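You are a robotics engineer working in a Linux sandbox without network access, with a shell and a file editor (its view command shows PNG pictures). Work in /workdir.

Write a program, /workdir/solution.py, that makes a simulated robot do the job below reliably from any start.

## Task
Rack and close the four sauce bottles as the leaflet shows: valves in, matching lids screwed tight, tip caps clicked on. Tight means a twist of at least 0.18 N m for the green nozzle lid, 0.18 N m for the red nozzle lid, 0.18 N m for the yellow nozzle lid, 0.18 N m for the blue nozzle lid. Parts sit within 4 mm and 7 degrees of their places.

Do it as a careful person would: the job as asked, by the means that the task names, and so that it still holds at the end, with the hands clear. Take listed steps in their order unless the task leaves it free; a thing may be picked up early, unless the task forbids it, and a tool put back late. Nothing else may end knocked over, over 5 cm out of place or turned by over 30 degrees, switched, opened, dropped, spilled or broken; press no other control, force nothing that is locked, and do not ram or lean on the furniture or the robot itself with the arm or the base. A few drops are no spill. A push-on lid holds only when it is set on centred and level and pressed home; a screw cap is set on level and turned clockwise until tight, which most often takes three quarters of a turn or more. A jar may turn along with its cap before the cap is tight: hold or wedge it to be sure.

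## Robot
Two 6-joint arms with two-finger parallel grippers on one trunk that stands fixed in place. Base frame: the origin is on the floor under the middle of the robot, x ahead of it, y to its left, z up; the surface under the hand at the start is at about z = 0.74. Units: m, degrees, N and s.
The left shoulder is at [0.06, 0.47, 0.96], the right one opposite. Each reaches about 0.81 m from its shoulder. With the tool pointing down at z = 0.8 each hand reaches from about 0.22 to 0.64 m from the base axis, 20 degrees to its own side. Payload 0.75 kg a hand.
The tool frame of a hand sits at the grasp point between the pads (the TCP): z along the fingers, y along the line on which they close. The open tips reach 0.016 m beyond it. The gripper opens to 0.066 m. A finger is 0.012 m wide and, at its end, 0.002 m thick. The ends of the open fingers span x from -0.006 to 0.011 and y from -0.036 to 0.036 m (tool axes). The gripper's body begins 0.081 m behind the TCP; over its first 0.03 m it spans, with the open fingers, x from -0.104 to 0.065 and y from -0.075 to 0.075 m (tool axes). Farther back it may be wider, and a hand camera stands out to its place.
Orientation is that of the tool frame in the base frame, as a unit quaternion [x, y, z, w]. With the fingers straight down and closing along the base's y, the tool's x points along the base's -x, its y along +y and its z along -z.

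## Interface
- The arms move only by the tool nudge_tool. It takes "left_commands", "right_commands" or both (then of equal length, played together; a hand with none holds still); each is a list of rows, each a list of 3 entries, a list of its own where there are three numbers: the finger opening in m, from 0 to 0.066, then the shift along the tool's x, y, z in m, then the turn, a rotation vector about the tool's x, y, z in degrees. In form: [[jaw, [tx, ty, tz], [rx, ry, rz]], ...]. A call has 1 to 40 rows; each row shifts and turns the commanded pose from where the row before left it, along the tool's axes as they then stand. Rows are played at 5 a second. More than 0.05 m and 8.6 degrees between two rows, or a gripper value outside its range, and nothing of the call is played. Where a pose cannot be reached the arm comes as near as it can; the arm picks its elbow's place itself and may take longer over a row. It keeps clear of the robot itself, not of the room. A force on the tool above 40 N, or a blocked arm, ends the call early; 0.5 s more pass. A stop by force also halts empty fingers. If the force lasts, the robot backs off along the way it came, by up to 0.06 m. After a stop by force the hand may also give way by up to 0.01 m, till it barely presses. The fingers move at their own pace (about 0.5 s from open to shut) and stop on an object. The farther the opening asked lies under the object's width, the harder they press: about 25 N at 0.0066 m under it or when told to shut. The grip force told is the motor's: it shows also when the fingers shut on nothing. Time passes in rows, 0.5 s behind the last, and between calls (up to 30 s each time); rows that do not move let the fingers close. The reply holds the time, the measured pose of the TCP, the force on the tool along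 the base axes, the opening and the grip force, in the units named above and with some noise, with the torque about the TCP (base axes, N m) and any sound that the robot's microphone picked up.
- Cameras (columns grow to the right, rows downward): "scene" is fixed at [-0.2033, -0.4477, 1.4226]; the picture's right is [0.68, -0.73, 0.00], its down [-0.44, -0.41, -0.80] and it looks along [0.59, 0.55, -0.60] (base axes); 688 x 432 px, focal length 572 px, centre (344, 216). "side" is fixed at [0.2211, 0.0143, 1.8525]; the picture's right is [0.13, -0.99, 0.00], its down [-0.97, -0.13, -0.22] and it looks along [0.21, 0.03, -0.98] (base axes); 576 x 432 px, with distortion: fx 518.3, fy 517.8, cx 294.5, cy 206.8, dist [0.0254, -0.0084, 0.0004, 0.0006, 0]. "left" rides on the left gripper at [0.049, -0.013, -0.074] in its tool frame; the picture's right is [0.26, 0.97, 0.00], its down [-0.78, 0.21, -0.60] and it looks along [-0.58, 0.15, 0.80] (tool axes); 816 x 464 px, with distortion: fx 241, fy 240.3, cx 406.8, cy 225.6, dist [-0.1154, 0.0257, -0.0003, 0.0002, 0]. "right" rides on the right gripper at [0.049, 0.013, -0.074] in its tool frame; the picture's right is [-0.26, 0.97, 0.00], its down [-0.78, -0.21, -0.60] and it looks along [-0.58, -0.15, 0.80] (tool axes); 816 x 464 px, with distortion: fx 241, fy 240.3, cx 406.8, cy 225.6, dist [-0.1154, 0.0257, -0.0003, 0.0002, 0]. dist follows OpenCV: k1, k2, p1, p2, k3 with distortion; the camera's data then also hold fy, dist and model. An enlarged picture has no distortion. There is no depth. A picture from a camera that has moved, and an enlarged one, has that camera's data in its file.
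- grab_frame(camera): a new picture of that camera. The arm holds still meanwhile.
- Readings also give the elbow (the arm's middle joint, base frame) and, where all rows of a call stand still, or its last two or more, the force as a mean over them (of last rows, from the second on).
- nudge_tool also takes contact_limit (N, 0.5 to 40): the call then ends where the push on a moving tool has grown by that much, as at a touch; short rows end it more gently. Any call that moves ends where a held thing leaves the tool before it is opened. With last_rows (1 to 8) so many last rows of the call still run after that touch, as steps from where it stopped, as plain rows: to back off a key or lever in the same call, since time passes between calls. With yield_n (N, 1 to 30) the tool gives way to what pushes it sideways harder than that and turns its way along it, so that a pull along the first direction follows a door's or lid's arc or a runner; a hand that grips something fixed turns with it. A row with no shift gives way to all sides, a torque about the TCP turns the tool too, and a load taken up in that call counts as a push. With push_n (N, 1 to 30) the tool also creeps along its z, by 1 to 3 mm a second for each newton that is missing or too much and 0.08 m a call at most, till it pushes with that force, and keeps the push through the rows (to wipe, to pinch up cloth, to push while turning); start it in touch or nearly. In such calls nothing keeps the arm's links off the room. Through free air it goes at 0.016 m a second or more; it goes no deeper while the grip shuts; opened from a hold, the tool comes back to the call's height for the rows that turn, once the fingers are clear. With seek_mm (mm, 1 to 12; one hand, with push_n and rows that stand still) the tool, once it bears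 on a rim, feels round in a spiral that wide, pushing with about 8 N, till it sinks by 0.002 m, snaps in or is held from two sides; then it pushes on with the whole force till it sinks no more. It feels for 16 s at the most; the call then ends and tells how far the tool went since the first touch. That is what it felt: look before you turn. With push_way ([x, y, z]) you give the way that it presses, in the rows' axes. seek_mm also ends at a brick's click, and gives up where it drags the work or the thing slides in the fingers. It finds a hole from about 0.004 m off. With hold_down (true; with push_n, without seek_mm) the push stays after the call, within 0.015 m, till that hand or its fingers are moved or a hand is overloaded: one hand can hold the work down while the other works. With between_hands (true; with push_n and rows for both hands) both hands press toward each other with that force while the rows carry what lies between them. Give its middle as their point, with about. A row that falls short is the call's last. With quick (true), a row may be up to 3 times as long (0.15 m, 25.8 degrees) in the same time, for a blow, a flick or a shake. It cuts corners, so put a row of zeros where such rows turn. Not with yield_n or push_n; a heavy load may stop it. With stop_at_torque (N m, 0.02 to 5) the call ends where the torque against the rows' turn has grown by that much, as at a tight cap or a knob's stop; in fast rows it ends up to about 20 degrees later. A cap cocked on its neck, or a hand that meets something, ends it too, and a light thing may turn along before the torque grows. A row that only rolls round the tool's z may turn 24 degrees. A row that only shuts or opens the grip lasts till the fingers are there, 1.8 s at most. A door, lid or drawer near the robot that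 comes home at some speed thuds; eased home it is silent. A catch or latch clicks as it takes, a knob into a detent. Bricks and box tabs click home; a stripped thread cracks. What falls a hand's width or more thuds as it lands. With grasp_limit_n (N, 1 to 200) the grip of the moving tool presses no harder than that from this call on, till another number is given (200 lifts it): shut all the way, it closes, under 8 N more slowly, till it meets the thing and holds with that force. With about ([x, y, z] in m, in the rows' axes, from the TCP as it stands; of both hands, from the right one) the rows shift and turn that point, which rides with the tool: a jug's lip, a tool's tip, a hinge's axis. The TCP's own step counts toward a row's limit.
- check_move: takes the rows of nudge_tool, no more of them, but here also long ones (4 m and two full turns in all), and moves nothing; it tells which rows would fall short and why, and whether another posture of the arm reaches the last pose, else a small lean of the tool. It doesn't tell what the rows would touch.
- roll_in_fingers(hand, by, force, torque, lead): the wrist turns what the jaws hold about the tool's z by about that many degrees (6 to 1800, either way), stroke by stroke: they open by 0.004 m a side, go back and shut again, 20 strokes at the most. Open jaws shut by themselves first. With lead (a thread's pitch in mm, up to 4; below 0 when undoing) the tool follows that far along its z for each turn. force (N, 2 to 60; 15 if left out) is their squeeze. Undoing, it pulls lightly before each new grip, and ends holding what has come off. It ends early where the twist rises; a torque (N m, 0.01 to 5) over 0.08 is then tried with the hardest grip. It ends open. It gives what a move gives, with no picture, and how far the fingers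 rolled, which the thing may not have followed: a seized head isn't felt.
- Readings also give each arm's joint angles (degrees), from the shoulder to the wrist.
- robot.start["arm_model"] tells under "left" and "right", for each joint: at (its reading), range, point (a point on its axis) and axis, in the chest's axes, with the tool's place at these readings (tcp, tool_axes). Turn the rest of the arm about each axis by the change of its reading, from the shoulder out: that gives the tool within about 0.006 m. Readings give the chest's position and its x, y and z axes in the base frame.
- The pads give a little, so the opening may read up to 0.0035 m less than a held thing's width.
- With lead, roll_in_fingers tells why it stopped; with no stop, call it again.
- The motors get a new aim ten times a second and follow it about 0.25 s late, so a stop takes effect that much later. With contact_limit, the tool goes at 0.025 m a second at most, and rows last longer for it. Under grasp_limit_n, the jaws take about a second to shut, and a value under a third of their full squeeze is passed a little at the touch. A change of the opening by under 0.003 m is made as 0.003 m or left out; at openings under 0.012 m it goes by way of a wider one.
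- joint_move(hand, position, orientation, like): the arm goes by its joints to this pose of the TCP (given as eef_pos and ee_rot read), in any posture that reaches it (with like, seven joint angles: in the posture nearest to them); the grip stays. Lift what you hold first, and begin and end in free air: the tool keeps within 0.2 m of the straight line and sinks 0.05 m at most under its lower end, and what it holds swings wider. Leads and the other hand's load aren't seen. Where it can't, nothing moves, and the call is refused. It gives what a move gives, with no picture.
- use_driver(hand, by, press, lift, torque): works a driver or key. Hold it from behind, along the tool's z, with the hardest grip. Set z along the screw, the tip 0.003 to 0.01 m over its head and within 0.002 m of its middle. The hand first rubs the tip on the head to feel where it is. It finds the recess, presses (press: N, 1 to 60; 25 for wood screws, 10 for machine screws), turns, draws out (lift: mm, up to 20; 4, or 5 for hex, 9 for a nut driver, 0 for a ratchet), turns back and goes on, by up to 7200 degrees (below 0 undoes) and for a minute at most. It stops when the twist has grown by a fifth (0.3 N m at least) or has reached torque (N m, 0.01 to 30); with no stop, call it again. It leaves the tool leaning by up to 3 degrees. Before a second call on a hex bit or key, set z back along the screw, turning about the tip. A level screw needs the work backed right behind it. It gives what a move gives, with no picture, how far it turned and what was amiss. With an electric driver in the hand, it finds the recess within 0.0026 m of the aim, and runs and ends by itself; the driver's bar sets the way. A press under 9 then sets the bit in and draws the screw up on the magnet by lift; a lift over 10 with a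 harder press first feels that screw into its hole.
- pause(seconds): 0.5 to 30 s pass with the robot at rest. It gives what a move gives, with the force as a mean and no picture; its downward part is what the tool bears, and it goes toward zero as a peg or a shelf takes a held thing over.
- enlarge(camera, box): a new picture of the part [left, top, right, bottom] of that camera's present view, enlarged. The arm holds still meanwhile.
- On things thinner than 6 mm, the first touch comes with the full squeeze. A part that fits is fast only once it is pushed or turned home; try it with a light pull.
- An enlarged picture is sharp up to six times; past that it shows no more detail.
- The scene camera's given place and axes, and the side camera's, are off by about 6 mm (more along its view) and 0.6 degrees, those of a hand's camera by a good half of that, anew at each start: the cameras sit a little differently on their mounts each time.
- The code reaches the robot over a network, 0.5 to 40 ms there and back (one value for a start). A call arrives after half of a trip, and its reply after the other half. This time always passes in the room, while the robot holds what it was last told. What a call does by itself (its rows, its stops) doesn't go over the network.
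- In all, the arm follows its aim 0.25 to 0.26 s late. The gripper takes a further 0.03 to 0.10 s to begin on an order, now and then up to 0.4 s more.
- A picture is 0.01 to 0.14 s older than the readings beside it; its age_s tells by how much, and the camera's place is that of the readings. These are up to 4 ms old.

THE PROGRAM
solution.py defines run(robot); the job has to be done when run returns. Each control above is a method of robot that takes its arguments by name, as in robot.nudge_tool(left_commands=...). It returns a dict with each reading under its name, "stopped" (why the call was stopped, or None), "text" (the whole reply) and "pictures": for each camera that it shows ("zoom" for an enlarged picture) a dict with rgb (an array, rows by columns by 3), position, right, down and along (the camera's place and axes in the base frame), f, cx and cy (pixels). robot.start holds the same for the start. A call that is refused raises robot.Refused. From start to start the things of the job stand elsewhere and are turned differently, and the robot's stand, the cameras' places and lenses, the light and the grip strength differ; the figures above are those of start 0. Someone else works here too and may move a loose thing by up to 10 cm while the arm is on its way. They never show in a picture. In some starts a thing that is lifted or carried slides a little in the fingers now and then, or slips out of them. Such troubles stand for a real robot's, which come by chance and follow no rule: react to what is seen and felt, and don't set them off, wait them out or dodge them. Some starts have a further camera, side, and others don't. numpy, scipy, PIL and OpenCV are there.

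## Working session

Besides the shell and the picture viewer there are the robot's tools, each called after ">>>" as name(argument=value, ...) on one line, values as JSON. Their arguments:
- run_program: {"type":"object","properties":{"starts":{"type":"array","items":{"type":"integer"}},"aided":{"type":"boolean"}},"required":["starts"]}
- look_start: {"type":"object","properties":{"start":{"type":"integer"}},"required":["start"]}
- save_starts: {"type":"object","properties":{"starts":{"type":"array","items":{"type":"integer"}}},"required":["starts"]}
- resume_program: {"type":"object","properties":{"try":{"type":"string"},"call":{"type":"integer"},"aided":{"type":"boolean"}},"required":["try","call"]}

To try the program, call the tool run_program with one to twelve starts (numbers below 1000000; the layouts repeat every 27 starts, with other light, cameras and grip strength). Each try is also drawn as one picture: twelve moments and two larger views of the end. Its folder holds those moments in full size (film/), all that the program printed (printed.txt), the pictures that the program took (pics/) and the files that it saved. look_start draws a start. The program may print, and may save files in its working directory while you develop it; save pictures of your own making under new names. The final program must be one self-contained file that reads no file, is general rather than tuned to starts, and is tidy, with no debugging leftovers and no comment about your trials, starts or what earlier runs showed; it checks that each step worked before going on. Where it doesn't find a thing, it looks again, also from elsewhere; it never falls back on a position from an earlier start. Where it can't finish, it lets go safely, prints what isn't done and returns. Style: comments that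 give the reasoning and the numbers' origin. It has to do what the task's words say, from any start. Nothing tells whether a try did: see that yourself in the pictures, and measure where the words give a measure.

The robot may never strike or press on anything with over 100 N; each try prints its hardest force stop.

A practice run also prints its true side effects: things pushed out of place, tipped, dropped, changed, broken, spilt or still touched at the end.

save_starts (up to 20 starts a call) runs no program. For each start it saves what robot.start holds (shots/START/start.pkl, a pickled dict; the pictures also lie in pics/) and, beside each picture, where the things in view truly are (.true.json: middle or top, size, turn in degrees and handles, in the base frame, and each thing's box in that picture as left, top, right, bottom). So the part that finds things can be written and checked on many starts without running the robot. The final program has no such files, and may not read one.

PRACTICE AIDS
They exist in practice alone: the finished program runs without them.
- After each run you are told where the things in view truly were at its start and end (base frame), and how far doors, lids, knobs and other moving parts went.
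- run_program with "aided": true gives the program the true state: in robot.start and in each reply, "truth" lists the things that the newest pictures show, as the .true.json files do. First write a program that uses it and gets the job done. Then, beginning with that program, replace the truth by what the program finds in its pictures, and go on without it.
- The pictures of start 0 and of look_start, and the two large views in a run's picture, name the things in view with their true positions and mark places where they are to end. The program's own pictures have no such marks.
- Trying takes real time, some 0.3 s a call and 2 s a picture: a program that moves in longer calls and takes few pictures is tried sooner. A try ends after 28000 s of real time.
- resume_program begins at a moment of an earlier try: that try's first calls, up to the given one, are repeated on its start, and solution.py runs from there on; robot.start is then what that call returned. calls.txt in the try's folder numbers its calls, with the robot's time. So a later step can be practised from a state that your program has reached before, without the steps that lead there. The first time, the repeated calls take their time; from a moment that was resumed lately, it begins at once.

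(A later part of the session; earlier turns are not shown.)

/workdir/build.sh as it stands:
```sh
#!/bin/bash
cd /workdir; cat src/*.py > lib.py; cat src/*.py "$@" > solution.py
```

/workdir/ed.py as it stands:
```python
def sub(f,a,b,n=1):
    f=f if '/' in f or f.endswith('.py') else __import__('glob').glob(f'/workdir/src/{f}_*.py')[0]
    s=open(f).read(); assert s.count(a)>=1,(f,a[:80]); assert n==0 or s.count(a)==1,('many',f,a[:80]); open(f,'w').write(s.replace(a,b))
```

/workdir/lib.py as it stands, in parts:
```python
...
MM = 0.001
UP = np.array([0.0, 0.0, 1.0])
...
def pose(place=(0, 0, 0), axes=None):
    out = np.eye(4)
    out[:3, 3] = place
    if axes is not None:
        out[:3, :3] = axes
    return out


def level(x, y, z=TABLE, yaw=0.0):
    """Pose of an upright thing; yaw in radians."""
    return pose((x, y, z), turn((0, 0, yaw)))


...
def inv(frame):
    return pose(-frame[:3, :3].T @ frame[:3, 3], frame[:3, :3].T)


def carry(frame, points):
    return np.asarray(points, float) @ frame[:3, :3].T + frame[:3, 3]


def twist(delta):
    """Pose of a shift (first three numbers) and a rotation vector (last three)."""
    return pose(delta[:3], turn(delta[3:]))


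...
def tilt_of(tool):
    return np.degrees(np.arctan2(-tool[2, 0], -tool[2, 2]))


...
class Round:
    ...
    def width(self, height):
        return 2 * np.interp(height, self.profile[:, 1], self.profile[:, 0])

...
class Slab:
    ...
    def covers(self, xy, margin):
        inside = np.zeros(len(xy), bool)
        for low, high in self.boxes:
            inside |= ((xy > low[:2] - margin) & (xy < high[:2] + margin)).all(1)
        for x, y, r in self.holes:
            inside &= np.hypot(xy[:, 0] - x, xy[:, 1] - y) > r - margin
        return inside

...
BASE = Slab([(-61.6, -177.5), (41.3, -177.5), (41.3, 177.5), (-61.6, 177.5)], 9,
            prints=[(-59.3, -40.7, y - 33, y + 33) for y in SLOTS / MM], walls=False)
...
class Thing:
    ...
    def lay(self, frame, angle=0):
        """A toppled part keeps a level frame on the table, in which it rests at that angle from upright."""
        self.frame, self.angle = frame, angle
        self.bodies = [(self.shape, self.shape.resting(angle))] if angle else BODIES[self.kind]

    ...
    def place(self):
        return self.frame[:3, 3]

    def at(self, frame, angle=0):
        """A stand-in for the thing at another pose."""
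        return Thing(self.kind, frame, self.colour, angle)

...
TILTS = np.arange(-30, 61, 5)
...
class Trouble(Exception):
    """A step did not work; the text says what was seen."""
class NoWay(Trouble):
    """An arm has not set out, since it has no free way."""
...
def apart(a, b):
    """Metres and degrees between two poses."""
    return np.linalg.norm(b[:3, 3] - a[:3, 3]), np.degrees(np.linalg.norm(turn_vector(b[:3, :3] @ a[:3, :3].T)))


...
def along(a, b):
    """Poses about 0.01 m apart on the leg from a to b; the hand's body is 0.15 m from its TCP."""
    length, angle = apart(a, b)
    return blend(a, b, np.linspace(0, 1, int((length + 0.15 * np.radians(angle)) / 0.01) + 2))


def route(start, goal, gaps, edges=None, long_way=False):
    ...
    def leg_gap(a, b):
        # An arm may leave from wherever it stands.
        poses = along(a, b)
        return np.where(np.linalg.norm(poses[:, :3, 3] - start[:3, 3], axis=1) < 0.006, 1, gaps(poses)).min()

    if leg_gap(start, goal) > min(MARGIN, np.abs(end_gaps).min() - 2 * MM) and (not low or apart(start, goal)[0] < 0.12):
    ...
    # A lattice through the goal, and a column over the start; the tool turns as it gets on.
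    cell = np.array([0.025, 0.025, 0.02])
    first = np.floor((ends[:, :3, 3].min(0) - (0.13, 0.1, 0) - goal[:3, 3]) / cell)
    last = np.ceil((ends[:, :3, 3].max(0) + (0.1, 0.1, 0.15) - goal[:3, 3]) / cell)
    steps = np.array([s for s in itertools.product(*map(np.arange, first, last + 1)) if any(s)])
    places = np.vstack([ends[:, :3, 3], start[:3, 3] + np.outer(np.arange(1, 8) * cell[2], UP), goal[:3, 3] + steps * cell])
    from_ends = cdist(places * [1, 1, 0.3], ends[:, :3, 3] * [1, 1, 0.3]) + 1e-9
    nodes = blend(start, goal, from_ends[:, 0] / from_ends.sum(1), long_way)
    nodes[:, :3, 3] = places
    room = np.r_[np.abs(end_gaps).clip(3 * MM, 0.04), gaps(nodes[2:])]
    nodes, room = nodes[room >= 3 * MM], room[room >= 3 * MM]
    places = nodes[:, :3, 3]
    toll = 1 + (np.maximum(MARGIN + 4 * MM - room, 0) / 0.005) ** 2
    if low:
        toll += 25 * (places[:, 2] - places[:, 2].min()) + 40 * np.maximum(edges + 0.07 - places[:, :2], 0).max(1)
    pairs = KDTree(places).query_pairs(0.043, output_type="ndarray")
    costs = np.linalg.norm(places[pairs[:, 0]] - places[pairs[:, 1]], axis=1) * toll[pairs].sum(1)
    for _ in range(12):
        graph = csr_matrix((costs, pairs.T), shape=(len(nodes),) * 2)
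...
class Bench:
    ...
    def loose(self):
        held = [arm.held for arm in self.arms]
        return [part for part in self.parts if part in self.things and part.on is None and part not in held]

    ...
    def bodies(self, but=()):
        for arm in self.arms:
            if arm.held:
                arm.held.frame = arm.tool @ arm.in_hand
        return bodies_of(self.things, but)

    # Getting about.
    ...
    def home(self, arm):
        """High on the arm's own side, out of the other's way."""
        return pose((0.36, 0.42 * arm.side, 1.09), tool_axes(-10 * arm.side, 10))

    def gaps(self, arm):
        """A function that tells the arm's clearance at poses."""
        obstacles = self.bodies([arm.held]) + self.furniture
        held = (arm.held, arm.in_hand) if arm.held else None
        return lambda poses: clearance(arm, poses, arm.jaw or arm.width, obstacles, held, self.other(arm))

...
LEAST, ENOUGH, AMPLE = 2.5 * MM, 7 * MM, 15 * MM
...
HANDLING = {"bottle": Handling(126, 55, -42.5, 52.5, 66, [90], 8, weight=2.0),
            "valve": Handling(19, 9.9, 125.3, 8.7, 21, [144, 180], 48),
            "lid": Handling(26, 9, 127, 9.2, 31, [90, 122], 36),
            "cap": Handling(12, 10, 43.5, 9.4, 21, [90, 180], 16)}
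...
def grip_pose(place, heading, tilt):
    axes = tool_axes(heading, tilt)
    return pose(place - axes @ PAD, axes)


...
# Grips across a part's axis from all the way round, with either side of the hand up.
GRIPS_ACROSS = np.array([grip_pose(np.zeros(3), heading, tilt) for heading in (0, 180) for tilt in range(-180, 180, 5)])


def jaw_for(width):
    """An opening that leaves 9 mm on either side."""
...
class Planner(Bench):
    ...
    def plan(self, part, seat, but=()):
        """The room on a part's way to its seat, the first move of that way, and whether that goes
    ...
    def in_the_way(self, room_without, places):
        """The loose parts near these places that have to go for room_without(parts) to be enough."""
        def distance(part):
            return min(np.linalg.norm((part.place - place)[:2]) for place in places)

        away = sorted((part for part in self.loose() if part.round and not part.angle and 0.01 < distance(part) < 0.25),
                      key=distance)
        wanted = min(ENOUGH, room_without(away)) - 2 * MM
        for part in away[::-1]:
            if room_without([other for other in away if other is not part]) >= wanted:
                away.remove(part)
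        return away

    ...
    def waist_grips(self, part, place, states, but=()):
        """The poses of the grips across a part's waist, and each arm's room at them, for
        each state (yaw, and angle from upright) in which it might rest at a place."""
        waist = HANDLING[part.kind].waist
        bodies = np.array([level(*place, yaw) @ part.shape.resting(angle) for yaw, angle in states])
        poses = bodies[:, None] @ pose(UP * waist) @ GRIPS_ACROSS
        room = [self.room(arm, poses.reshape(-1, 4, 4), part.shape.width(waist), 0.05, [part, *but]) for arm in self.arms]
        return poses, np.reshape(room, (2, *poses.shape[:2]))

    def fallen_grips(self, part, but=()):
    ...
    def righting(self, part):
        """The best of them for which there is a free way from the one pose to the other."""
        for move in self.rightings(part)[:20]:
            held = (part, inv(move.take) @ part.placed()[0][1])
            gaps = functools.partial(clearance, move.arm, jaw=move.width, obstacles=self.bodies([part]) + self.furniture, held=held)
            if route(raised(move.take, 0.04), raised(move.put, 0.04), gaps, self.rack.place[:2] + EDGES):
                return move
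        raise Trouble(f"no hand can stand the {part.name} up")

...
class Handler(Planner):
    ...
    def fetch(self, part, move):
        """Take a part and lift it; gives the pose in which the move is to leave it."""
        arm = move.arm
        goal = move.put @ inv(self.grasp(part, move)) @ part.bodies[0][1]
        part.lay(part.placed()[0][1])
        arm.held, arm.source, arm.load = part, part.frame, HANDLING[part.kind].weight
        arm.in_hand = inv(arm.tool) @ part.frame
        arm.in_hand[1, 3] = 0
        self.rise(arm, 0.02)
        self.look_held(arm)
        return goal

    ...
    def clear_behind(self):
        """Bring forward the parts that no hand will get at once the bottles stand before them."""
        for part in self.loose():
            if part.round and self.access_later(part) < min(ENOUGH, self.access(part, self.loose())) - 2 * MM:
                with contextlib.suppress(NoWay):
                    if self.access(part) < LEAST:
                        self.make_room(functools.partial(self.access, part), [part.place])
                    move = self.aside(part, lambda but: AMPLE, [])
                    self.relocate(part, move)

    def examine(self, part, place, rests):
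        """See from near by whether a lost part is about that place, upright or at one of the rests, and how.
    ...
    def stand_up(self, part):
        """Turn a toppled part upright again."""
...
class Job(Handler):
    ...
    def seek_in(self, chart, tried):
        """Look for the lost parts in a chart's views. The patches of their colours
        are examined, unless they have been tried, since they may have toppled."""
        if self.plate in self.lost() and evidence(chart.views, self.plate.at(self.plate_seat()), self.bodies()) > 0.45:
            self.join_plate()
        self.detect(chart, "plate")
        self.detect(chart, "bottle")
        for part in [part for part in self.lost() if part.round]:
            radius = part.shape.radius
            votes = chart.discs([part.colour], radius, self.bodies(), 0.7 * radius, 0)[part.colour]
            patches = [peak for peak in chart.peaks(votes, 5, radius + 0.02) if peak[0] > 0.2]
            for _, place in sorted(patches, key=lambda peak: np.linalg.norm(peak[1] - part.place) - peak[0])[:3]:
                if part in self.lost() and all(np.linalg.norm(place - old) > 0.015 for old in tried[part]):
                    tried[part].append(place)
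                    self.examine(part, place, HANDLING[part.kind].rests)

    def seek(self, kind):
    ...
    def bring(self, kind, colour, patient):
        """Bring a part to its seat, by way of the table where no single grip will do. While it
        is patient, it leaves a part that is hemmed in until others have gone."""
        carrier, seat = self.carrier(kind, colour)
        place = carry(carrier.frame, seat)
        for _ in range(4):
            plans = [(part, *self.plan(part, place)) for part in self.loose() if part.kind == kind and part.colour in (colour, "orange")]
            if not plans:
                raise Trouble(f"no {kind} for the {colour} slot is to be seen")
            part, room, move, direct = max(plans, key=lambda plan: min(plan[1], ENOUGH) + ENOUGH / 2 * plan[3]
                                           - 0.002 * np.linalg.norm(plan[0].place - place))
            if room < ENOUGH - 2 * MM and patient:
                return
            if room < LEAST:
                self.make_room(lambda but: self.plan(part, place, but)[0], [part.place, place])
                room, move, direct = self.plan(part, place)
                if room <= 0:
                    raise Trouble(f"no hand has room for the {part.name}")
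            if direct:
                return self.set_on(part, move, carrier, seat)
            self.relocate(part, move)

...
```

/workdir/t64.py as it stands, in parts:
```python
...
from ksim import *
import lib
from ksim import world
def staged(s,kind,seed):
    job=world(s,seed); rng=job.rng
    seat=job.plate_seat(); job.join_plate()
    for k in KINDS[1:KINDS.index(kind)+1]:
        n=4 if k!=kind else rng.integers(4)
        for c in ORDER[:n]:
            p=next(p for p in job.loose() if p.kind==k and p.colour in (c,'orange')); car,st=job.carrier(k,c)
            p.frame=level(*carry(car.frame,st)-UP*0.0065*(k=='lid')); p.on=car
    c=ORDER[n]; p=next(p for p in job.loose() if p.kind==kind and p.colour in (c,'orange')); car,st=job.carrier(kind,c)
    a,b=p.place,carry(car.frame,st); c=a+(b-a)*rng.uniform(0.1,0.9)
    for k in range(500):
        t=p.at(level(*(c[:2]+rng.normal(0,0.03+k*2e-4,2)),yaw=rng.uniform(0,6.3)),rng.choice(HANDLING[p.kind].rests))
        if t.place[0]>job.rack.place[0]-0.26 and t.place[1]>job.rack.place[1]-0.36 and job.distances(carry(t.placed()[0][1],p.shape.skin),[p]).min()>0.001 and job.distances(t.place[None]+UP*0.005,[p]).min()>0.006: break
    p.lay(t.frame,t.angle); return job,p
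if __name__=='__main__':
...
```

>>> run_program(starts=[2,11,18,24], aided=true)

```text
start 2: the program ran to its end; ended at 803 s after 471 calls; force stops 0; side effects: none; picture: runs/034_start2/film.png
truly, at the start (base frame, m): black bottle plate middle [0.378, 0.035, 0.745], turned -89.0 degrees; mint sauce bottle middle [0.525, 0.382, 0.807], turned -8.0 degrees; drip valve middle [0.68, 0.286, 0.751], turned 43.0 degrees; red wine jus bottle middle [0.313, 0.37, 0.807], turned 91.0 degrees; drip valve middle [0.545, 0.281, 0.751], turned 63.0 degrees; mustard bottle middle [0.289, 0.242, 0.807], turned -2.0 degrees; drip valve middle [0.317, -0.191, 0.751], turned -61.0 degrees; aioli bottle middle [0.43, 0.374, 0.807], turned 61.0 degrees; drip valve middle [0.34, -0.262, 0.751], turned 115.0 degrees; green nozzle lid middle [0.444, -0.205, 0.767], turned -110.0 degrees; green tip cap middle [0.398, -0.333, 0.75], turned -171.0 degrees; red nozzle lid middle [0.585, -0.282, 0.767], turned -177.0 degrees; red tip cap middle [0.62, -0.158, 0.75], turned 53.0 degrees; yellow nozzle lid middle [0.491, -0.28, 0.767], turned -93.0 degrees; yellow tip cap middle [0.418, 0.294, 0.75], turned 60.0 degrees; blue nozzle lid middle [0.524, -0.204, 0.767], turned 10.0 degrees
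truly, at the end (base frame, m): black bottle plate middle [0.513, 0.035, 0.797], turned -90.0 degrees; mint sauce bottle middle [0.525, 0.382, 0.807], turned -8.0 degrees; drip valve middle [0.68, 0.286, 0.751], turned 43.0 degrees; red wine jus bottle middle [0.313, 0.37, 0.807], turned 91.0 degrees; drip valve middle [0.545, 0.281, 0.751], turned 63.0 degrees; mustard bottle middle [0.306, 0.267, 0.807], turned 8.0 degrees; drip valve middle [0.39, -0.036, 0.751], turned 48.0 degrees; aioli bottle middle [0.43, 0.374, 0.807], turned 61.0 degrees; drip valve middle [0.34, -0.262, 0.751], turned 115.0 degrees; green nozzle lid middle [0.444, -0.205, 0.767], turned -110.0 degrees; green tip cap middle [0.287, 0.062, 0.75], turned 118.0 degrees; red nozzle lid middle [0.585, -0.282, 0.767], turned -177.0 degrees; red tip cap middle [0.351, 0.026, 0.75], turned -162.0 degrees; yellow nozzle lid middle [0.491, -0.28, 0.767], turned -93.0 degrees; yellow tip cap middle [0.418, 0.294, 0.75], turned 60.0 degrees; blue nozzle lid middle [0.396, 0.127, 0.767], turned 111.0 degrees
[268] the left arm finds no free way to [0.519 0.367 0.954]
[471] Not done: green bottle, red bottle, yellow bottle, blue bottle, green valve, red valve, yellow valve, blue valve, green lid, red lid, yellow lid, blue

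start 11: the program ran to its end; ended at 814 s after 500 calls; force stops 0; side effects: none; picture: runs/034_start11/film.png
truly, at the start (base frame, m): black bottle plate middle [0.448, -0.027, 0.745], turned -90.0 degrees; mint sauce bottle middle [0.675, 0.401, 0.807], turned -61.0 degrees; drip valve middle [0.343, 0.124, 0.751], turned -173.0 degrees; red wine jus bottle middle [0.38, 0.294, 0.807], turned 165.0 degrees; drip valve middle [0.588, 0.364, 0.751], turned -166.0 degrees; mustard bottle middle [0.485, 0.292, 0.807], turned -81.0 degrees; drip valve middle [0.654, -0.124, 0.751], turned -121.0 degrees; aioli bottle middle [0.45, 0.377, 0.807], turned -10.0 degrees; drip valve middle [0.345, -0.2, 0.751], turned 99.0 degrees; green nozzle lid middle [0.418, -0.286, 0.767], turned 105.0 degrees; green tip cap middle [0.322, 0.032, 0.75], turned -65.0 degrees; red nozzle lid middle [0.591, -0.255, 0.767], turned -93.0 degrees; red tip cap middle [0.647, 0.105, 0.75], turned 85.0 degrees; yellow nozzle lid middle [0.682, -0.287, 0.767], turned 135.0 degrees; yellow tip cap middle [0.34, 0.182, 0.75], turned 92.0 degrees; blue nozzle lid middle [0.516, -0.286, 0.767], turned 158.0 degrees
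truly, at the end (base frame, m): black bottle plate middle [0.564, 0.036, 0.797], turned -90.0 degrees; mint sauce bottle middle [0.675, 0.401, 0.807], turned -61.0 degrees; drip valve middle [0.393, 0.037, 0.751], turned -158.0 degrees; red wine jus bottle middle [0.38, 0.294, 0.807], turned 165.0 degrees; drip valve middle [0.361, -0.047, 0.751], turned 156.0 degrees; mustard bottle middle [0.646, 0.225, 0.807], turned -83.0 degrees; drip valve middle [0.654, -0.124, 0.751], turned -121.0 degrees; aioli bottle middle [0.45, 0.377, 0.807], turned -10.0 degrees; drip valve middle [0.345, -0.2, 0.751], turned 99.0 degrees; green nozzle lid middle [0.418, -0.286, 0.767], turned 105.0 degrees; green tip cap middle [0.322, 0.032, 0.75], turned -65.0 degrees; red nozzle lid middle [0.428, 0.185, 0.767], turned 117.0 degrees; red tip cap middle [0.675, 0.195, 0.75], turned 65.0 degrees; yellow nozzle lid middle [0.682, -0.287, 0.767], turned 135.0 degrees; yellow tip cap middle [0.352, 0.089, 0.75], turned -61.0 degrees; blue nozzle lid middle [0.468, -0.224, 0.767], turned 178.0 degrees
[369] the red lid is not seen where it was set down
[500] Not done: green bottle, red bottle, yellow bottle, blue bottle, green valve, red valve, yellow valve, blue valve, green lid, red lid, yellow lid, blue

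start 18: the program ran to its end; ended at 1262 s after 758 calls; force stops 0; side effects: none; picture: runs/034_start18/film.png
truly, at the start (base frame, m): black bottle plate middle [0.388, 0.014, 0.745], turned -86.0 degrees; mint sauce bottle middle [0.466, 0.353, 0.807], turned 85.0 degrees; drip valve middle [0.383, 0.389, 0.751], turned 48.0 degrees; red wine jus bottle middle [0.606, 0.32, 0.807], turned 15.0 degrees; drip valve middle [0.314, 0.293, 0.751], turned -15.0 degrees; mustard bottle middle [0.426, 0.269, 0.807], turned 126.0 degrees; drip valve middle [0.294, 0.018, 0.751], turned -8.0 degrees; aioli bottle middle [0.601, 0.413, 0.807], turned -159.0 degrees; drip valve middle [0.325, -0.321, 0.751], turned -80.0 degrees; green nozzle lid middle [0.651, -0.256, 0.767], turned 60.0 degrees; green tip cap middle [0.275, 0.111, 0.75], turned 171.0 degrees; red nozzle lid middle [0.542, -0.249, 0.767], turned 146.0 degrees; red tip cap middle [0.318, 0.219, 0.75], turned -174.0 degrees; yellow nozzle lid middle [0.4, -0.242, 0.767], turned -150.0 degrees; yellow tip cap middle [0.497, -0.177, 0.75], turned -21.0 degrees; blue nozzle lid middle [0.308, -0.228, 0.767], turned -151.0 degrees
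truly, at the end (base frame, m): black bottle plate middle [0.513, 0.035, 0.797], turned -90.0 degrees; mint sauce bottle middle [0.465, 0.354, 0.807], turned 86.0 degrees; drip valve middle [0.382, 0.111, 0.757], turned -180.0 degrees; red wine jus bottle middle [0.606, 0.32, 0.807], turned 15.0 degrees; drip valve middle [0.314, 0.293, 0.751], turned -15.0 degrees; mustard bottle middle [0.426, 0.269, 0.807], turned 126.0 degrees; drip valve middle [0.292, 0.02, 0.751], turned -7.0 degrees; aioli bottle middle [0.363, -0.104, 0.807], turned 151.0 degrees; drip valve middle [0.385, 0.077, 0.751], turned 99.0 degrees; green nozzle lid middle [0.651, -0.256, 0.767], turned 60.0 degrees; green tip cap middle [0.511, 0.107, 0.758], turned 131.0 degrees; red nozzle lid middle [0.542, -0.249, 0.767], turned 146.0 degrees; red tip cap middle [0.318, 0.219, 0.75], turned -174.0 degrees; yellow nozzle lid middle [0.4, -0.242, 0.767], turned -150.0 degrees; yellow tip cap middle [0.44, -0.085, 0.748], turned 170.0 degrees; blue nozzle lid middle [0.337, 0.178, 0.767], turned -65.0 degrees
[194] no hand can stand the yellow cap up
[201] no hand can stand the yellow cap up
[208] no hand can stand the yellow cap up
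[258] no hand can stand the yellow cap up
[265] no hand can stand the yellow cap up
[272] no hand can stand the yellow cap up
[329] a move was stopped: stopped in row 6 (left hand): the held thing left the tool; the commanded pose is now the measured one
[379] no hand can stand the yellow cap up
[386] no hand can stand the yellow cap up
[441] no hand can stand the yellow cap up
[448] no hand can stand the yellow cap up
[455] no hand can stand the yellow cap up
[561] the blue bottle is in the way, and there is no place for it
[568] the blue bottle is in the way, and there is no place for it
[575] the blue bottle is in the way, and there is no place for it
[670] the blue bottle is in the way, and there is no place for it
[744] the blue bottle is in the way, and there is no place for it
[751] the blue bottle is in the way, and there is no place for it
[758] Not done: green bottle, red bottle, yellow bottle, blue bottle, green valve, red valve, yellow valve, blue valve, green lid, red lid, yellow lid, blue

start 24: the program ran to its end; ended at 1545 s after 906 calls; force stops 0; side effects: sauces tip3 on the floor; picture: runs/034_start24/film.png
truly, at the start (base frame, m): black bottle plate middle [0.387, 0.036, 0.745], turned -92.0 degrees; mint sauce bottle middle [0.552, 0.365, 0.807], turned 26.0 degrees; drip valve middle [0.244, 0.147, 0.751], turned 51.0 degrees; red wine jus bottle middle [0.253, 0.047, 0.807], turned -87.0 degrees; drip valve middle [0.304, 0.296, 0.751], turned -82.0 degrees; mustard bottle middle [0.453, 0.327, 0.807], turned 152.0 degrees; drip valve middle [0.727, -0.261, 0.751], turned 146.0 degrees; aioli bottle middle [0.721, 0.306, 0.807], turned -172.0 degrees; drip valve middle [0.266, -0.236, 0.751], turned 162.0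 degrees; green nozzle lid middle [0.454, -0.233, 0.767], turned 166.0 degrees; green tip cap middle [0.313, 0.092, 0.75], turned -136.0 degrees; red nozzle lid middle [0.454, -0.307, 0.767], turned 80.0 degrees; red tip cap middle [0.272, 0.231, 0.75], turned -54.0 degrees; yellow nozzle lid middle [0.355, -0.252, 0.767], turned 121.0 degrees; yellow tip cap middle [0.289, -0.083, 0.75], turned 75.0 degrees; blue nozzle lid middle [0.542, -0.221, 0.767], turned -71.0 degrees
truly, at the end (base frame, m): black bottle plate middle [0.513, 0.035, 0.797], turned -90.0 degrees; mint sauce bottle middle [0.552, 0.365, 0.807], turned 26.0 degrees; drip valve middle [0.421, 0.046, 0.751], turned 90.0 degrees; red wine jus bottle middle [0.253, 0.047, 0.807], turned -87.0 degrees; drip valve middle [0.304, 0.296, 0.751], turned -82.0 degrees; mustard bottle middle [0.362, -0.053, 0.807], turned -172.0 degrees; drip valve middle [0.3, -0.163, 0.752], turned -80.0 degrees; aioli bottle middle [0.721, 0.306, 0.807], turned -172.0 degrees; drip valve middle [0.266, -0.236, 0.751], turned 162.0 degrees; green nozzle lid middle [0.454, -0.233, 0.767], turned 166.0 degrees; green tip cap middle [0.313, 0.092, 0.75], turned -136.0 degrees; red nozzle lid middle [0.266, -0.073, 0.756], turned -47.0 degrees; red tip cap middle [-0.028, 0.227, 0.054], turned -100.0 degrees; yellow nozzle lid middle [0.381, 0.136, 0.767], turned 57.0 degrees; yellow tip cap middle [0.265, -0.054, 0.75], turned 78.0 degrees; blue nozzle lid middle [0.542, -0.221, 0.767], turned -71.0 degrees
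[385] the right arm cannot reach [ 0.315 -0.157  0.805]
[427] the right arm cannot reach [ 0.317 -0.156  0.806]
[469] the right arm cannot reach [ 0.315 -0.159  0.804]
[562] the right arm cannot reach [ 0.315 -0.158  0.804]
[604] the right arm cannot reach [ 0.311 -0.16   0.805]
[646] the right arm cannot reach [ 0.311 -0.161  0.804]
[758] the right arm cannot reach [ 0.31  -0.163  0.804]
[850] the right arm cannot reach [ 0.311 -0.162  0.805]
[896] the right arm cannot reach [ 0.31  -0.163  0.805]
[906] Not done: green bottle, red bottle, yellow bottle, blue bottle, green valve, red valve, yellow valve, blue valve, green lid, red lid, yellow lid, blue
```

```bash
cd /workdir; for s in 2 11; do echo "--- $s"; grep "####\|dropped\|examined\|TRUE\|FETCH.*angle [1-9]\|!!\|detect" runs/034_start$s/dev.txt | sed -n '/####/,$p' | cut -c1-150; done
```

```text
--- 2
[82] ######## DROP 0 valve
[98] dropped from 0.0833 [388.8, 42.4, 740.0]
[128]   examined True 0 [373.6, 46.7, 740.5] 0
[128] ######## RESULT valve True 0 [373.6, 46.7, 740.5] [([378.0, 40.0, 751.0], 98.0)]
[129] ######## DROP 1 green cap
[142] dropped from 0.1091 [328.8, -47.6, 740.0]
[172]   examined True 180 [299.1, 96.4, 740.7] 0
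[172] TRUE [([304.0, 92.0, 749.0], 177.0)]
[172] FETCH green cap [299.1, 96.4, 740.7] angle 180 left tilt -35 55 h -100 -160 room 7.9 to [298.3, 92.2, 748.0]
[195]   examined True 90 [297.7, 91.9, 741.4] -157
[195] FETCH green cap [297.7, 91.9, 741.4] angle 90 left tilt 35 -39 h 23 40 room 11.7 to [278.7, 62.3, 751.8]
[215]   examined True 0 [283.0, 66.4, 740.5] 0
[215] ######## RESULT green cap True 0 [283.0, 66.4, 740.5] [([287.0, 62.0, 750.0], 118.0)]
[216] ######## DROP 2 blue lid
[229] dropped from 0.0565 [278.8, -77.6, 740.0]
[259]   examined True 0 [284.6, -63.2, 740.4] 0
[259] ######## RESULT blue lid True 0 [284.6, -63.2, 740.4] [([287.0, -68.0, 767.0], 60.0)]
[260] ######## DROP 3 red bottle
[268] !! the left arm finds no free way to [0.519 0.367 0.954]
[294] detect [('red bottle', [306.3, 374.9])]
[294] ######## RESULT red bottle True 0 [306.3, 374.9, 740.0] [([313.0, 370.0, 807.0], 91.0)]
[295] ######## DROP 4 valve
[309] dropped from 0.1039 [358.8, 32.4, 740.0]
[339]   examined True 0 [385.9, -29.5, 740.3] 0
[339] ######## RESULT valve True 0 [385.9, -29.5, 740.3] [([390.0, -36.0, 751.0], 48.0)]
[340] ######## DROP 5 blue lid
[352] dropped from 0.0305 [378.8, 112.4, 740.0]
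[382]   examined True 0 [390.2, 132.9, 739.9] 0
[382] ######## RESULT blue lid True 0 [390.2, 132.9, 739.9] [([396.0, 127.0, 767.0], 111.0)]
[383] ######## DROP 6 red cap
[397] dropped from 0.0331 [278.8, -7.6, 740.0]
[427]   examined True 180 [242.4, -28.9, 741.5] 0
[427] TRUE [([247.0, -32.0, 749.0], 72.0)]
[427] FETCH red cap [242.4, -28.9, 741.5] angle 180 left tilt 55 -35 h -140 -140 room 13.8 to [349.2, 32.7, 748.0]
[450]   examined True 90 [348.5, 33.1, 741.0] 43
[450] FETCH red cap [348.5, 33.1, 741.0] angle 90 left tilt 45 -37 h -137 -140 room 12.4 to [348.8, 32.5, 751.0]
[471]   examined True 0 [346.9, 31.4, 740.3] 0
[471] ######## RESULT red cap True 0 [346.9, 31.4, 740.3] [([351.0, 26.0, 750.0], -162.0)]
[471] !! Not done: green bottle, red bottle, yellow bottle, blue bottle, green valve, red valve, yellow valve, blue valve, green lid, red lid, yellow 
--- 11
[79] ######## DROP 0 valve
[94] dropped from 0.0575 [341.4, -33.7, 740.0]
[122]   examined True 0 [360.0, -47.2, 740.6] 0
[122] ######## RESULT valve True 0 [360.0, -47.2, 740.6] [([361.0, -47.0, 751.0], 156.0)]
[123] ######## DROP 1 yellow cap
[137] dropped from 0.0862 [421.4, 36.3, 740.0]
[165]   examined True 90 [427.5, -159.8, 741.7] -17
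[165] TRUE [([429.0, -159.0, 748.0], -109.0)]
[165] FETCH yellow cap [427.5, -159.8, 741.7] angle 90 right tilt -30 52 h -17 -20 room 13.8 to [401.5, -143.7, 751.0]
[186]   examined True 0 [401.8, -144.5, 741.1] 0
[186] ######## RESULT yellow cap True 0 [401.8, -144.5, 741.1] [([403.0, -145.0, 750.0], -85.0)]
[187] ######## DROP 2 blue lid
[200] dropped from 0.0337 [451.4, -193.7, 740.0]
[228]   examined True 0 [466.0, -223.6, 740.9] 0
[228] ######## RESULT blue lid True 0 [466.0, -223.6, 740.9] [([468.0, -224.0, 767.0], 178.0)]
[229] ######## DROP 3 yellow bottle
[242] dropped from 0.0795 [621.4, 276.3, 740.0]
[265] detect [('yellow bottle', [643.9, 226.3])]
[265] ######## RESULT yellow bottle True 0 [643.9, 226.3, 740.0] [([646.0, 225.0, 807.0], -83.0)]
[266] ######## DROP 4 valve
[277] dropped from 0.0399 [421.4, 86.3, 740.0]
[307]   examined True 0 [402.8, 70.0, 740.1] 0
[307] ######## RESULT valve True 0 [402.8, 70.0, 740.1] [([405.0, 69.0, 751.0], -169.0)]
[308] ######## DROP 5 red lid
[322] dropped from 0.0628 [331.4, 116.3, 740.0]
[350]   examined True 122 [314.8, 240.1, 739.5] 97
[350] TRUE [([316.0, 240.0, 756.0], 5.0)]
[350] FETCH red lid [314.8, 240.1, 739.5] angle 122 left tilt -8 -40 h -83 -140 room 15.0 to [388.1, 145.1, 765.3]
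[369]   examined False 0 [380.7, 139.4, 766.0] 40
[369] !! the red lid is not seen where it was set down
[397]   examined True 122 [443.0, 159.5, 739.6] 99
[397] TRUE [([444.0, 158.0, 756.0], -136.0)]
[397] FETCH red lid [443.0, 159.5, 739.6] angle 122 left tilt 42 -44 h -81 -100 room 6.3 to [429.7, 186.2, 762.2]
[415]   examined True 0 [426.7, 185.7, 739.8] 0
[415] ######## RESULT red lid True 0 [426.7, 185.7, 739.8] [([428.0, 185.0, 767.0], 117.0)]
[416] ######## DROP 6 yellow cap
[433] dropped from 0.0844 [351.4, 116.3, 740.0]
[462]   examined True 90 [420.5, 99.4, 741.3] -158
[462] TRUE [([422.0, 100.0, 748.0], -72.0)]
[477] FETCH yellow cap [420.5, 99.4, 741.3] angle 90 left tilt -35 47 h -158 -160 room 11.8 to [351.4, 86.3, 751.0]
[500]   examined True 0 [349.9, 89.5, 742.5] 0
[500] ######## RESULT yellow cap True 0 [349.9, 89.5, 742.5] [([352.0, 89.0, 750.0], -61.0)]
[500] !! Not done: green bottle, red bottle, yellow bottle, blue bottle, green valve, red valve, yellow valve, blue valve, green lid, red lid, yellow 
```

```bash
cd /workdir; for s in 18 24; do echo "--- $s"; grep "####\|dropped\|examined\|TRUE\|FETCH.*angle [1-9]\|!!\|detect" runs/034_start$s/dev.txt | sed -n '/####/,$p' | cut -c1-130 | awk '{k=$0; sub(/^\[[0-9]*\] /,"",k); if (!(k in s)) print; s[k]=1}' | head -64; done
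```

```text
--- 18
[64] ######## DROP 0 valve
[81] dropped from 0.1333 [392.2, 79.1, 740.0]
[111]   examined True 180 [383.2, 78.2, 741.1] 0
[111] TRUE [([384.0, 75.0, 751.0], -65.0)]
[111] FETCH valve [383.2, 78.2, 741.1] angle 180 left tilt -35 1 h -160 -80 room 14.5 to [362.1, 109.7, 753.2]
[130]   examined True 144 [363.5, 108.6, 741.0] -85
[130] FETCH valve [363.5, 108.6, 741.0] angle 144 right tilt 54 -42 h 95 -160 room 9.0 to [391.5, 88.8, 758.5]
[149]   examined True 0 [382.4, 85.8, 741.0] 0
[149] ######## RESULT valve True 0 [382.4, 85.8, 741.0] [([383.0, 83.0, 751.0], 96.0)]
[150] ######## DROP 1 yellow cap
[164] dropped from 0.0488 [342.2, -50.9, 740.0]
[194]   examined True 90 [439.9, -81.4, 743.2] -108
[194] TRUE [([440.0, -85.0, 748.0], 170.0)]
[194] !! no hand can stand the yellow cap up
[215] ######## RESULT yellow cap True 90 [439.9, -81.4, 743.2] [([440.0, -85.0, 748.0], 170.0)]
[216] ######## DROP 2 blue lid
[227] dropped from 0.0542 [282.2, -110.9, 740.0]
[258]   examined True 0 [303.7, -72.3, 740.7] 0
[279] ######## RESULT blue lid True 0 [303.7, -72.3, 740.7] [([304.0, -75.0, 767.0], -131.0)]
[280] ######## DROP 3 blue bottle
[293] dropped from 0.0438 [512.2, 299.1, 740.0]
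[321]   examined True 90 [588.1, 406.9, 740.3] 59
[321] TRUE [([592.0, 402.0, 767.0], -31.0)]
[321] FETCH blue bottle [588.1, 406.9, 740.3] angle 90 left tilt 25 25 h -121 -60 room 6.8 to [378.2, -21.3, 767.5]
[329] !! a move was stopped: stopped in row 6 (left hand): the held thing left the tool; the commanded pose is now the measured on
[358]   examined True 90 [587.1, 397.5, 738.9] 56
[358] TRUE [([590.0, 393.0, 768.0], -35.0)]
[358] FETCH blue bottle [587.1, 397.5, 738.9] angle 90 left tilt 30 -52 h -124 80 room 11.8 to [372.5, -9.3, 798.3]
[379]   examined True 0 [374.7, -1.8, 741.3] 0
[393] ######## RESULT blue bottle True 0 [374.7, -1.8, 741.3] [([375.0, -5.0, 807.0], 161.0)]
[394] ######## DROP 4 valve
[405] dropped from 0.1405 [332.2, 149.1, 740.0]
[435]   examined False 0 [337.6, 141.7, 881.4] 31
[441]   examined True 0 [384.6, 80.6, 741.1] 0
[462] ######## RESULT valve True 0 [384.6, 80.6, 741.1] [([385.0, 77.0, 751.0], 99.0)]
[463] ######## DROP 5 blue lid
[474] dropped from 0.0979 [302.2, -160.9, 740.0]
[504]   examined True 122 [315.7, -34.5, 741.4] -101
[504] TRUE [([316.0, -38.0, 756.0], 141.0)]
[522] FETCH blue lid [315.7, -34.5, 741.4] angle 122 left tilt 8 8 h -101 -80 room 9.4 to [359.7, 183.7, 765.6]
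[541]   examined True 122 [364.1, 171.4, 740.7] -86
[541] FETCH blue lid [364.1, 171.4, 740.7] angle 122 left tilt -42 44 h -86 0 room 10.3 to [352.0, 169.1, 762.2]
[561]   examined True 0 [335.5, 181.2, 741.5] 0
[561] !! the blue bottle is in the way, and there is no place for it
[582] ######## RESULT blue lid True 0 [335.5, 181.2, 741.5] [([337.0, 178.0, 767.0], -65.0)]
[583] ######## DROP 6 green cap
[596] dropped from 0.1389 [382.2, 9.1, 740.0]
[758] ######## RESULT green cap False 0 [386.3, 14.5, 878.6] [([511.0, 107.0, 758.0], 131.0)]
[758] !! Not done: green bottle, red bottle, yellow bottle, blue bottle, green valve, red valve, yellow valve, blue valve, green l
--- 24
[64] ######## DROP 0 valve
[77] dropped from 0.059 [376.8, 47.1, 740.0]
[107]   examined True 0 [425.0, 48.5, 741.1] 0
[107] ######## RESULT valve True 0 [425.0, 48.5, 741.1] [([421.0, 46.0, 751.0], 90.0)]
[108] ######## DROP 1 blue cap
[121] dropped from 0.1432 [296.8, -22.9, 740.0]
[195] ######## RESULT blue cap False 0 [290.0, -29.4, 886.5] []
[196] ######## DROP 2 yellow lid
[210] dropped from 0.033 [376.8, 127.1, 740.0]
[240]   examined True 0 [384.2, 138.5, 742.0] 0
[240] ######## RESULT yellow lid True 0 [384.2, 138.5, 742.0] [([381.0, 136.0, 767.0], 57.0)]
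[241] ######## DROP 3 yellow bottle
[253] dropped from 0.054 [366.8, -82.9, 740.0]
[283]   examined True 90 [362.7, -51.8, 741.1] 99
[283] TRUE [([358.0, -54.0, 768.0], -171.0)]
[283] FETCH yellow bottle [362.7, -51.8, 741.1] angle 90 right tilt -25 65 h 99 120 room 14.7 to [366.8, -52.9, 795.0]
[308]   examined True 0 [366.4, -51.5, 741.5] 0
[308] ######## RESULT yellow bottle True 0 [366.4, -51.5, 741.5] [([362.0, -53.0, 807.0], -172.0)]
[309] ######## DROP 4 valve
[323] dropped from 0.0948 [396.8, -172.9, 740.0]
[351]   examined True 144 [369.6, -193.5, 741.2] 35
[351] TRUE [([364.0, -195.0, 752.0], 0.0)]
[351] FETCH valve [369.6, -193.5, 741.2] angle 144 right tilt -9 -9 h 35 -20 room 13.2 to [306.3, -152.7, 753.2]
[372]   examined True 144 [307.5, -152.2, 741.2] -6
[372] FETCH valve [307.5, -152.2, 741.2] angle 144 right tilt 59 -37 h 174 -60 room 13.0 to [307.2, -153.6, 758.5]
[385] !! the right arm cannot reach [ 0.315 -0.157  0.805]
[418]   examined True 144 [309.8, -153.5, 741.1] -5
[418] TRUE [([305.0, -154.0, 752.0], -45.0)]
[418] FETCH valve [309.8, -153.5, 741.1] angle 144 right tilt 59 -37 h 175 -60 room 13.0 to [307.2, -153.6, 758.5]
[427] !! the right arm cannot reach [ 0.317 -0.156  0.806]
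[459]   examined True 144 [309.1, -155.7, 740.8] -20
[459] TRUE [([305.0, -157.0, 752.0], -46.0)]
[459] FETCH valve [309.1, -155.7, 740.8] angle 144 right tilt 54 -42 h 160 -80 room 9.0 to [307.0, -153.7, 758.5]
[469] !! the right arm cannot reach [ 0.315 -0.159  0.804]
[479] ######## RESULT valve False 0 [305.3, -155.5, 761.9] [([305.0, -158.0, 752.0], -47.0)]
[480] ######## DROP 5 red lid
[493] dropped from 0.0741 [366.8, -142.9, 740.0]
[523]   examined True 144 [304.7, -161.3, 739.8] 21
[529]   examined True 122 [270.7, -71.8, 740.6] -175
[529] TRUE [([300.0, -163.0, 752.0], -42.0)]
[529] FETCH valve [304.7, -161.3, 739.8] angle 144 right tilt -4 -4 h 21 -20 room 12.1 to [306.3, -152.7, 753.2]
[552]   examined True 144 [305.1, -154.8, 741.3] -5
[552] FETCH valve [305.1, -154.8, 741.3] angle 144 right tilt 59 -37 h 175 -60 room 13.0 to [307.2, -153.6, 758.5]
[562] !! the right arm cannot reach [ 0.315 -0.158  0.804]
[594]   examined True 144 [303.5, -156.9, 740.2] -15
[594] TRUE [([299.0, -158.0, 752.0], -80.0)]
[594] FETCH valve [303.5, -156.9, 740.2] angle 144 right tilt 54 -42 h 165 -80 room 9.0 to [307.0, -153.7, 758.5]
[604] !! the right arm cannot reach [ 0.311 -0.16   0.805]
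[636]   examined True 144 [304.5, -158.3, 740.5] -15
[636] TRUE [([300.0, -159.0, 752.0], -80.0)]
[636] FETCH valve [304.5, -158.3, 740.5] angle 144 right tilt 54 -42 h 165 -80 room 9.0 to [307.0, -153.7, 758.5]
[646] !! the right arm cannot reach [ 0.311 -0.161  0.804]
[656] ######## RESULT red lid True 122 [270.7, -71.8, 740.6] [([266.0, -73.0, 756.0], -47.0)]
[657] ######## DROP 6 red cap
[669] dropped from 0.1275 [286.8, 177.1, 740.0]
[698]   examined True 144 [303.3, -159.6, 740.6] -20
[748] TRUE [([299.0, -161.0, 752.0], -81.0)]
[748] FETCH valve [303.3, -159.6, 740.6] angle 144 right tilt 54 -42 h 160 -80 room 9.0 to [307.0, -153.7, 758.5]
[758] !! the right arm cannot reach [ 0.31  -0.163  0.804]
[790]   examined True 144 [304.2, -160.5, 740.6] -21
[840] TRUE [([300.0, -161.0, 752.0], -81.0)]
[840] FETCH valve [304.2, -160.5, 740.6] angle 144 right tilt 54 -42 h 159 -80 room 9.0 to [307.0, -153.7, 758.5]
[850] !! the right arm cannot reach [ 0.311 -0.162  0.805]
[882]   examined True 144 [304.1, -160.0, 740.5] -19
```

```bash
cd /workdir; export OMP_NUM_THREADS=1
python3 - <<'E'
from ed import sub
sub('e','''        poses = along(a, b)
        return np.where(np.linalg.norm(poses[:, :3, 3] - start[:3, 3], axis=1) < 0.006, 1, gaps(poses)).min()
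''','''        return gaps(along(a, b)[int(np.array_equal(a, start)):]).min()
''')
sub('e','''    nodes[:, :3, 3] = places
''','''    nodes[:, :3, 3] = places
    nodes[:2] = ends
''')
sub('h','''GRIPS_ACROSS = np.array([grip_pose(np.zeros(3), heading, tilt) for heading in (0, 180) for tilt in range(-180, 180, 5)])
''','''GRIPS_ACROSS = np.array([grip_pose(np.zeros(3), heading, tilt) for heading in (0, 180) for tilt in range(-180, 180, 5)])
# A cap is as long as it is wide, so it can also be taken by its ends, as when it has rolled against the rack.
CAP_GRIPS = np.r_[GRIPS_ACROSS, twist([0, 0, 0, np.pi / 2, 0, 0]) @ GRIPS_ACROSS]
''')
sub('h','''        poses = bodies[:, None] @ pose(UP * waist) @ GRIPS_ACROSS
        room = [self.room(arm, poses.reshape(-1, 4, 4), part.shape.width(waist), 0.05, [part, *but]) for arm in self.arms]
        return poses, np.reshape(room, (2, *poses.shape[:2]))
''','''        poses = bodies[:, None] @ pose(UP * waist) @ (CAP_GRIPS if part.kind == "cap" else GRIPS_ACROSS)
        room, jaws_level = np.full((2, *poses.shape[:2]), -1.0), np.abs(poses[..., 2, 1]) < 0.1
        for own, arm in zip(room, self.arms):
            own[jaws_level] = self.room(arm, poses[jaws_level], part.shape.width(waist), 0.05, [part, *but])
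        return poses, room
''')
sub('h','''        wanted = min(ENOUGH, room_without(away)) - 2 * MM
        for part in away[::-1]:
            if room_without([other for other in away if other is not part]) >= wanted:
''','''        best = min(ENOUGH, room_without(away))
        for part in away[::-1]:
            if best <= 0 or room_without([other for other in away if other is not part]) > max(0, best - 2 * MM):
''')
sub('h','''raise Trouble(f"no hand can stand the {part.name} up")''','''raise NoWay(f"no hand can stand the {part.name} up")''')
sub('i','''        arm.in_hand[1, 3] = 0
''','''        arm.in_hand[1, 3] -= carry(arm.in_hand, UP * HANDLING[part.kind].waist)[1]
''')
sub('i','''                    self.examine(part, place, HANDLING[part.kind].rests)
''','''                    on_base = BASE.covers(carry(inv(self.rack.frame), [place])[:, :2], 0)[0]
                    self.examine(part, place + UP * BASE.height * on_base, HANDLING[part.kind].rests)
''')
sub('i','''        for arm in self.arms:
            if apart(arm.tool, self.home(arm))[0] > 0.03:
                arm.dislike += 3 * MM * np.exp(-((TILTS - tilt_of(arm.tool)) / 10) ** 2)
            for put_back''','''        for arm in self.arms:
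            if not arm.held and apart(arm.tool, self.home(arm))[0] < 0.03:
                continue
            arm.dislike += 3 * MM * np.exp(-((TILTS - tilt_of(arm.tool)) / 10) ** 2)
            for put_back''')
sub('i','''        for part in self.loose():
            if part.angle:
                self.stand_up(part)
''','''        for part in self.loose():
            if part.angle:
                try:
                    self.stand_up(part)
                except NoWay:
                    # One that cannot be got at now need not hold up the others.
                    if (part.kind, part.colour) in ((kind, colour), (kind, "orange")) or any(arm.held for arm in self.arms):
                        raise
''')
sub('i','''            plans = [(part, *self.plan(part, place)) for part in self.loose() if part.kind == kind and part.colour in (colour, "orange")]
''','''            plans = [(part, *self.plan(part, place)) for part in self.loose()
                     if part.kind == kind and part.colour in (colour, "orange") and not part.angle]
''')
sub('i','''                    if (part.kind, part.colour) in ((kind, colour), (kind, "orange")) or any(arm.held for arm in self.arms):''','''                    if (part.kind, part.colour) == (kind, colour) or any(arm.held for arm in self.arms):''')
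sub('i','''raise Trouble(f"no {kind} for the {colour} slot is to be seen")''','''raise Trouble(f"no {kind} for the {colour} slot is seen standing")''')
sub('t64.py',"    p.lay(t.frame,t.angle); return job,p","""    if t.place[0]>job.rack.place[0]+0.03 and abs(t.place[1]-job.rack.place[1])<0.2: return staged(s,kind,seed+1000)
    if os.environ.get('WALL') and t.angle==90: t=p.at(job.rack.frame@level(-0.0626-p.shape.radius,rng.uniform(-.17,.17),0,np.pi/2*rng.choice([-1,1])),90)
    p.lay(t.frame,t.angle); return job,p""")
sub('t64.py',"import lib","import lib,os")
E
./build.sh; (python3 t64.py 0 60 > /tmp/a.txt & WALL=1 python3 t64.py 60 120 > /tmp/b.txt; wait); cat /tmp/a.txt /tmp/b.txt | grep -c OK;  cat /tmp/a.txt /tmp/b.txt | grep "FAIL\|view" | cut -c1-220
```

```text
100
FAIL 10 yellow lid 122 [518.0, -315.0] rel [-37.0, -199.0] yaw 172 room -0.3 -0.3 0 [] 4 ['lib.NoWay: no hand can stand the yellow lid up']
FAIL 30 green lid 122 [383.0, -21.0] rel [-76.0, 33.0] yaw -70 room -0.5 -0.5 0 [] 4 ['lib.NoWay: no hand can stand the green lid up']
FAIL 32 green bottle 90 [525.0, 315.0] rel [69.0, 227.0] yaw -88 room -1.3 -1.3 0 [] 2 ['lib.NoWay: no hand can stand the green bottle up']
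FAIL 64 green bottle 90 [465.0, -158.0] rel [-90.0, -43.0] yaw 90 room -0.8 -0.8 0 [] 2 ['lib.NoWay: no hand can stand the green bottle up']
FAIL 70 blue lid 90 [525.0, 80.0] rel [-88.0, 95.0] yaw -90 room -2.9 -2.9 0 [] 3 ['lib.NoWay: no hand can stand the blue lid up']
FAIL 74 blue lid 90 [523.0, -26.0] rel [-88.0, -20.0] yaw 90 room -10.9 -10.9 0 [] 3 ['lib.NoWay: no hand can stand the blue lid up']
FAIL 78 green lid 90 [431.0, 114.0] rel [-89.0, 79.0] yaw 90 room -10.1 -10.1 0 [] 4 ['lib.NoWay: no hand can stand the green lid up']
FAIL 82 red lid 90 [356.0, 135.0] rel [-89.0, 95.0] yaw -90 room -2.9 -2.9 0 [] 4 ['lib.NoWay: no hand can stand the red lid up']
FAIL 84 blue bottle 90 [368.0, 14.0] rel [-91.0, 68.0] yaw 90 room -3.1 -3.1 0 [] 3 ['lib.NoWay: no hand can stand the blue bottle up']
FAIL 90 blue lid 122 [473.0, -225.0] rel [12.0, -203.0] yaw -11 room -7.7 -7.7 0 [] 4 ['lib.NoWay: no hand can stand the blue lid up']
FAIL 92 blue bottle 90 [465.0, 16.0] rel [-90.0, -31.0] yaw -90 room -4.9 -4.9 0 [] 2 ['lib.NoWay: no hand can stand the blue bottle up']
FAIL 97 valve 144 [607.0, 214.0] rel [-7.0, 229.0] yaw -127 room -6.1 -6.1 0 [] 2 ['lib.NoWay: no hand can stand the valve up']
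FAIL 98 blue lid 122 [598.0, -228.0] rel [35.0, -200.0] yaw 38 room -1.1 -1.1 0 [] 3 ['lib.NoWay: no hand can stand the blue lid up']
FAIL 100 blue bottle 90 [430.0, -95.0] rel [-90.0, -35.0] yaw 90 room -0.8 -0.8 0 [] 2 ['lib.NoWay: no hand can stand the blue bottle up']
FAIL 102 green lid 90 [366.0, 144.0] rel [-87.0, 48.0] yaw 90 room -8.7 -8.7 0 [] 4 ['lib.NoWay: no hand can stand the green lid up']
FAIL 104 blue bottle 90 [428.0, 49.0] rel [-90.0, 24.0] yaw 90 room -4.2 -4.2 0 [] 2 ['lib.NoWay: no hand can stand the blue bottle up']
FAIL 108 red bottle 90 [473.0, -27.0] rel [-90.0, -62.0] yaw -90 room -0.4 -0.4 0 [] 2 ['lib.NoWay: no hand can stand the red bottle up']
FAIL 110 green lid 90 [422.0, 36.0] rel [-88.0, -4.0] yaw -90 room -8.5 -8.5 0 [] 4 ['lib.NoWay: no hand can stand the green lid up']
FAIL 112 green bottle 90 [486.0, 125.0] rel [-89.0, 82.0] yaw 90 room -0.4 -0.4 0 [] 2 ['lib.NoWay: no hand can stand the green bottle up']
FAIL 116 blue bottle 90 [373.0, -86.0] rel [-90.0, -71.0] yaw -90 room -0.8 -0.8 0 [] 2 ['lib.NoWay: no hand can stand the blue bottle up']
```

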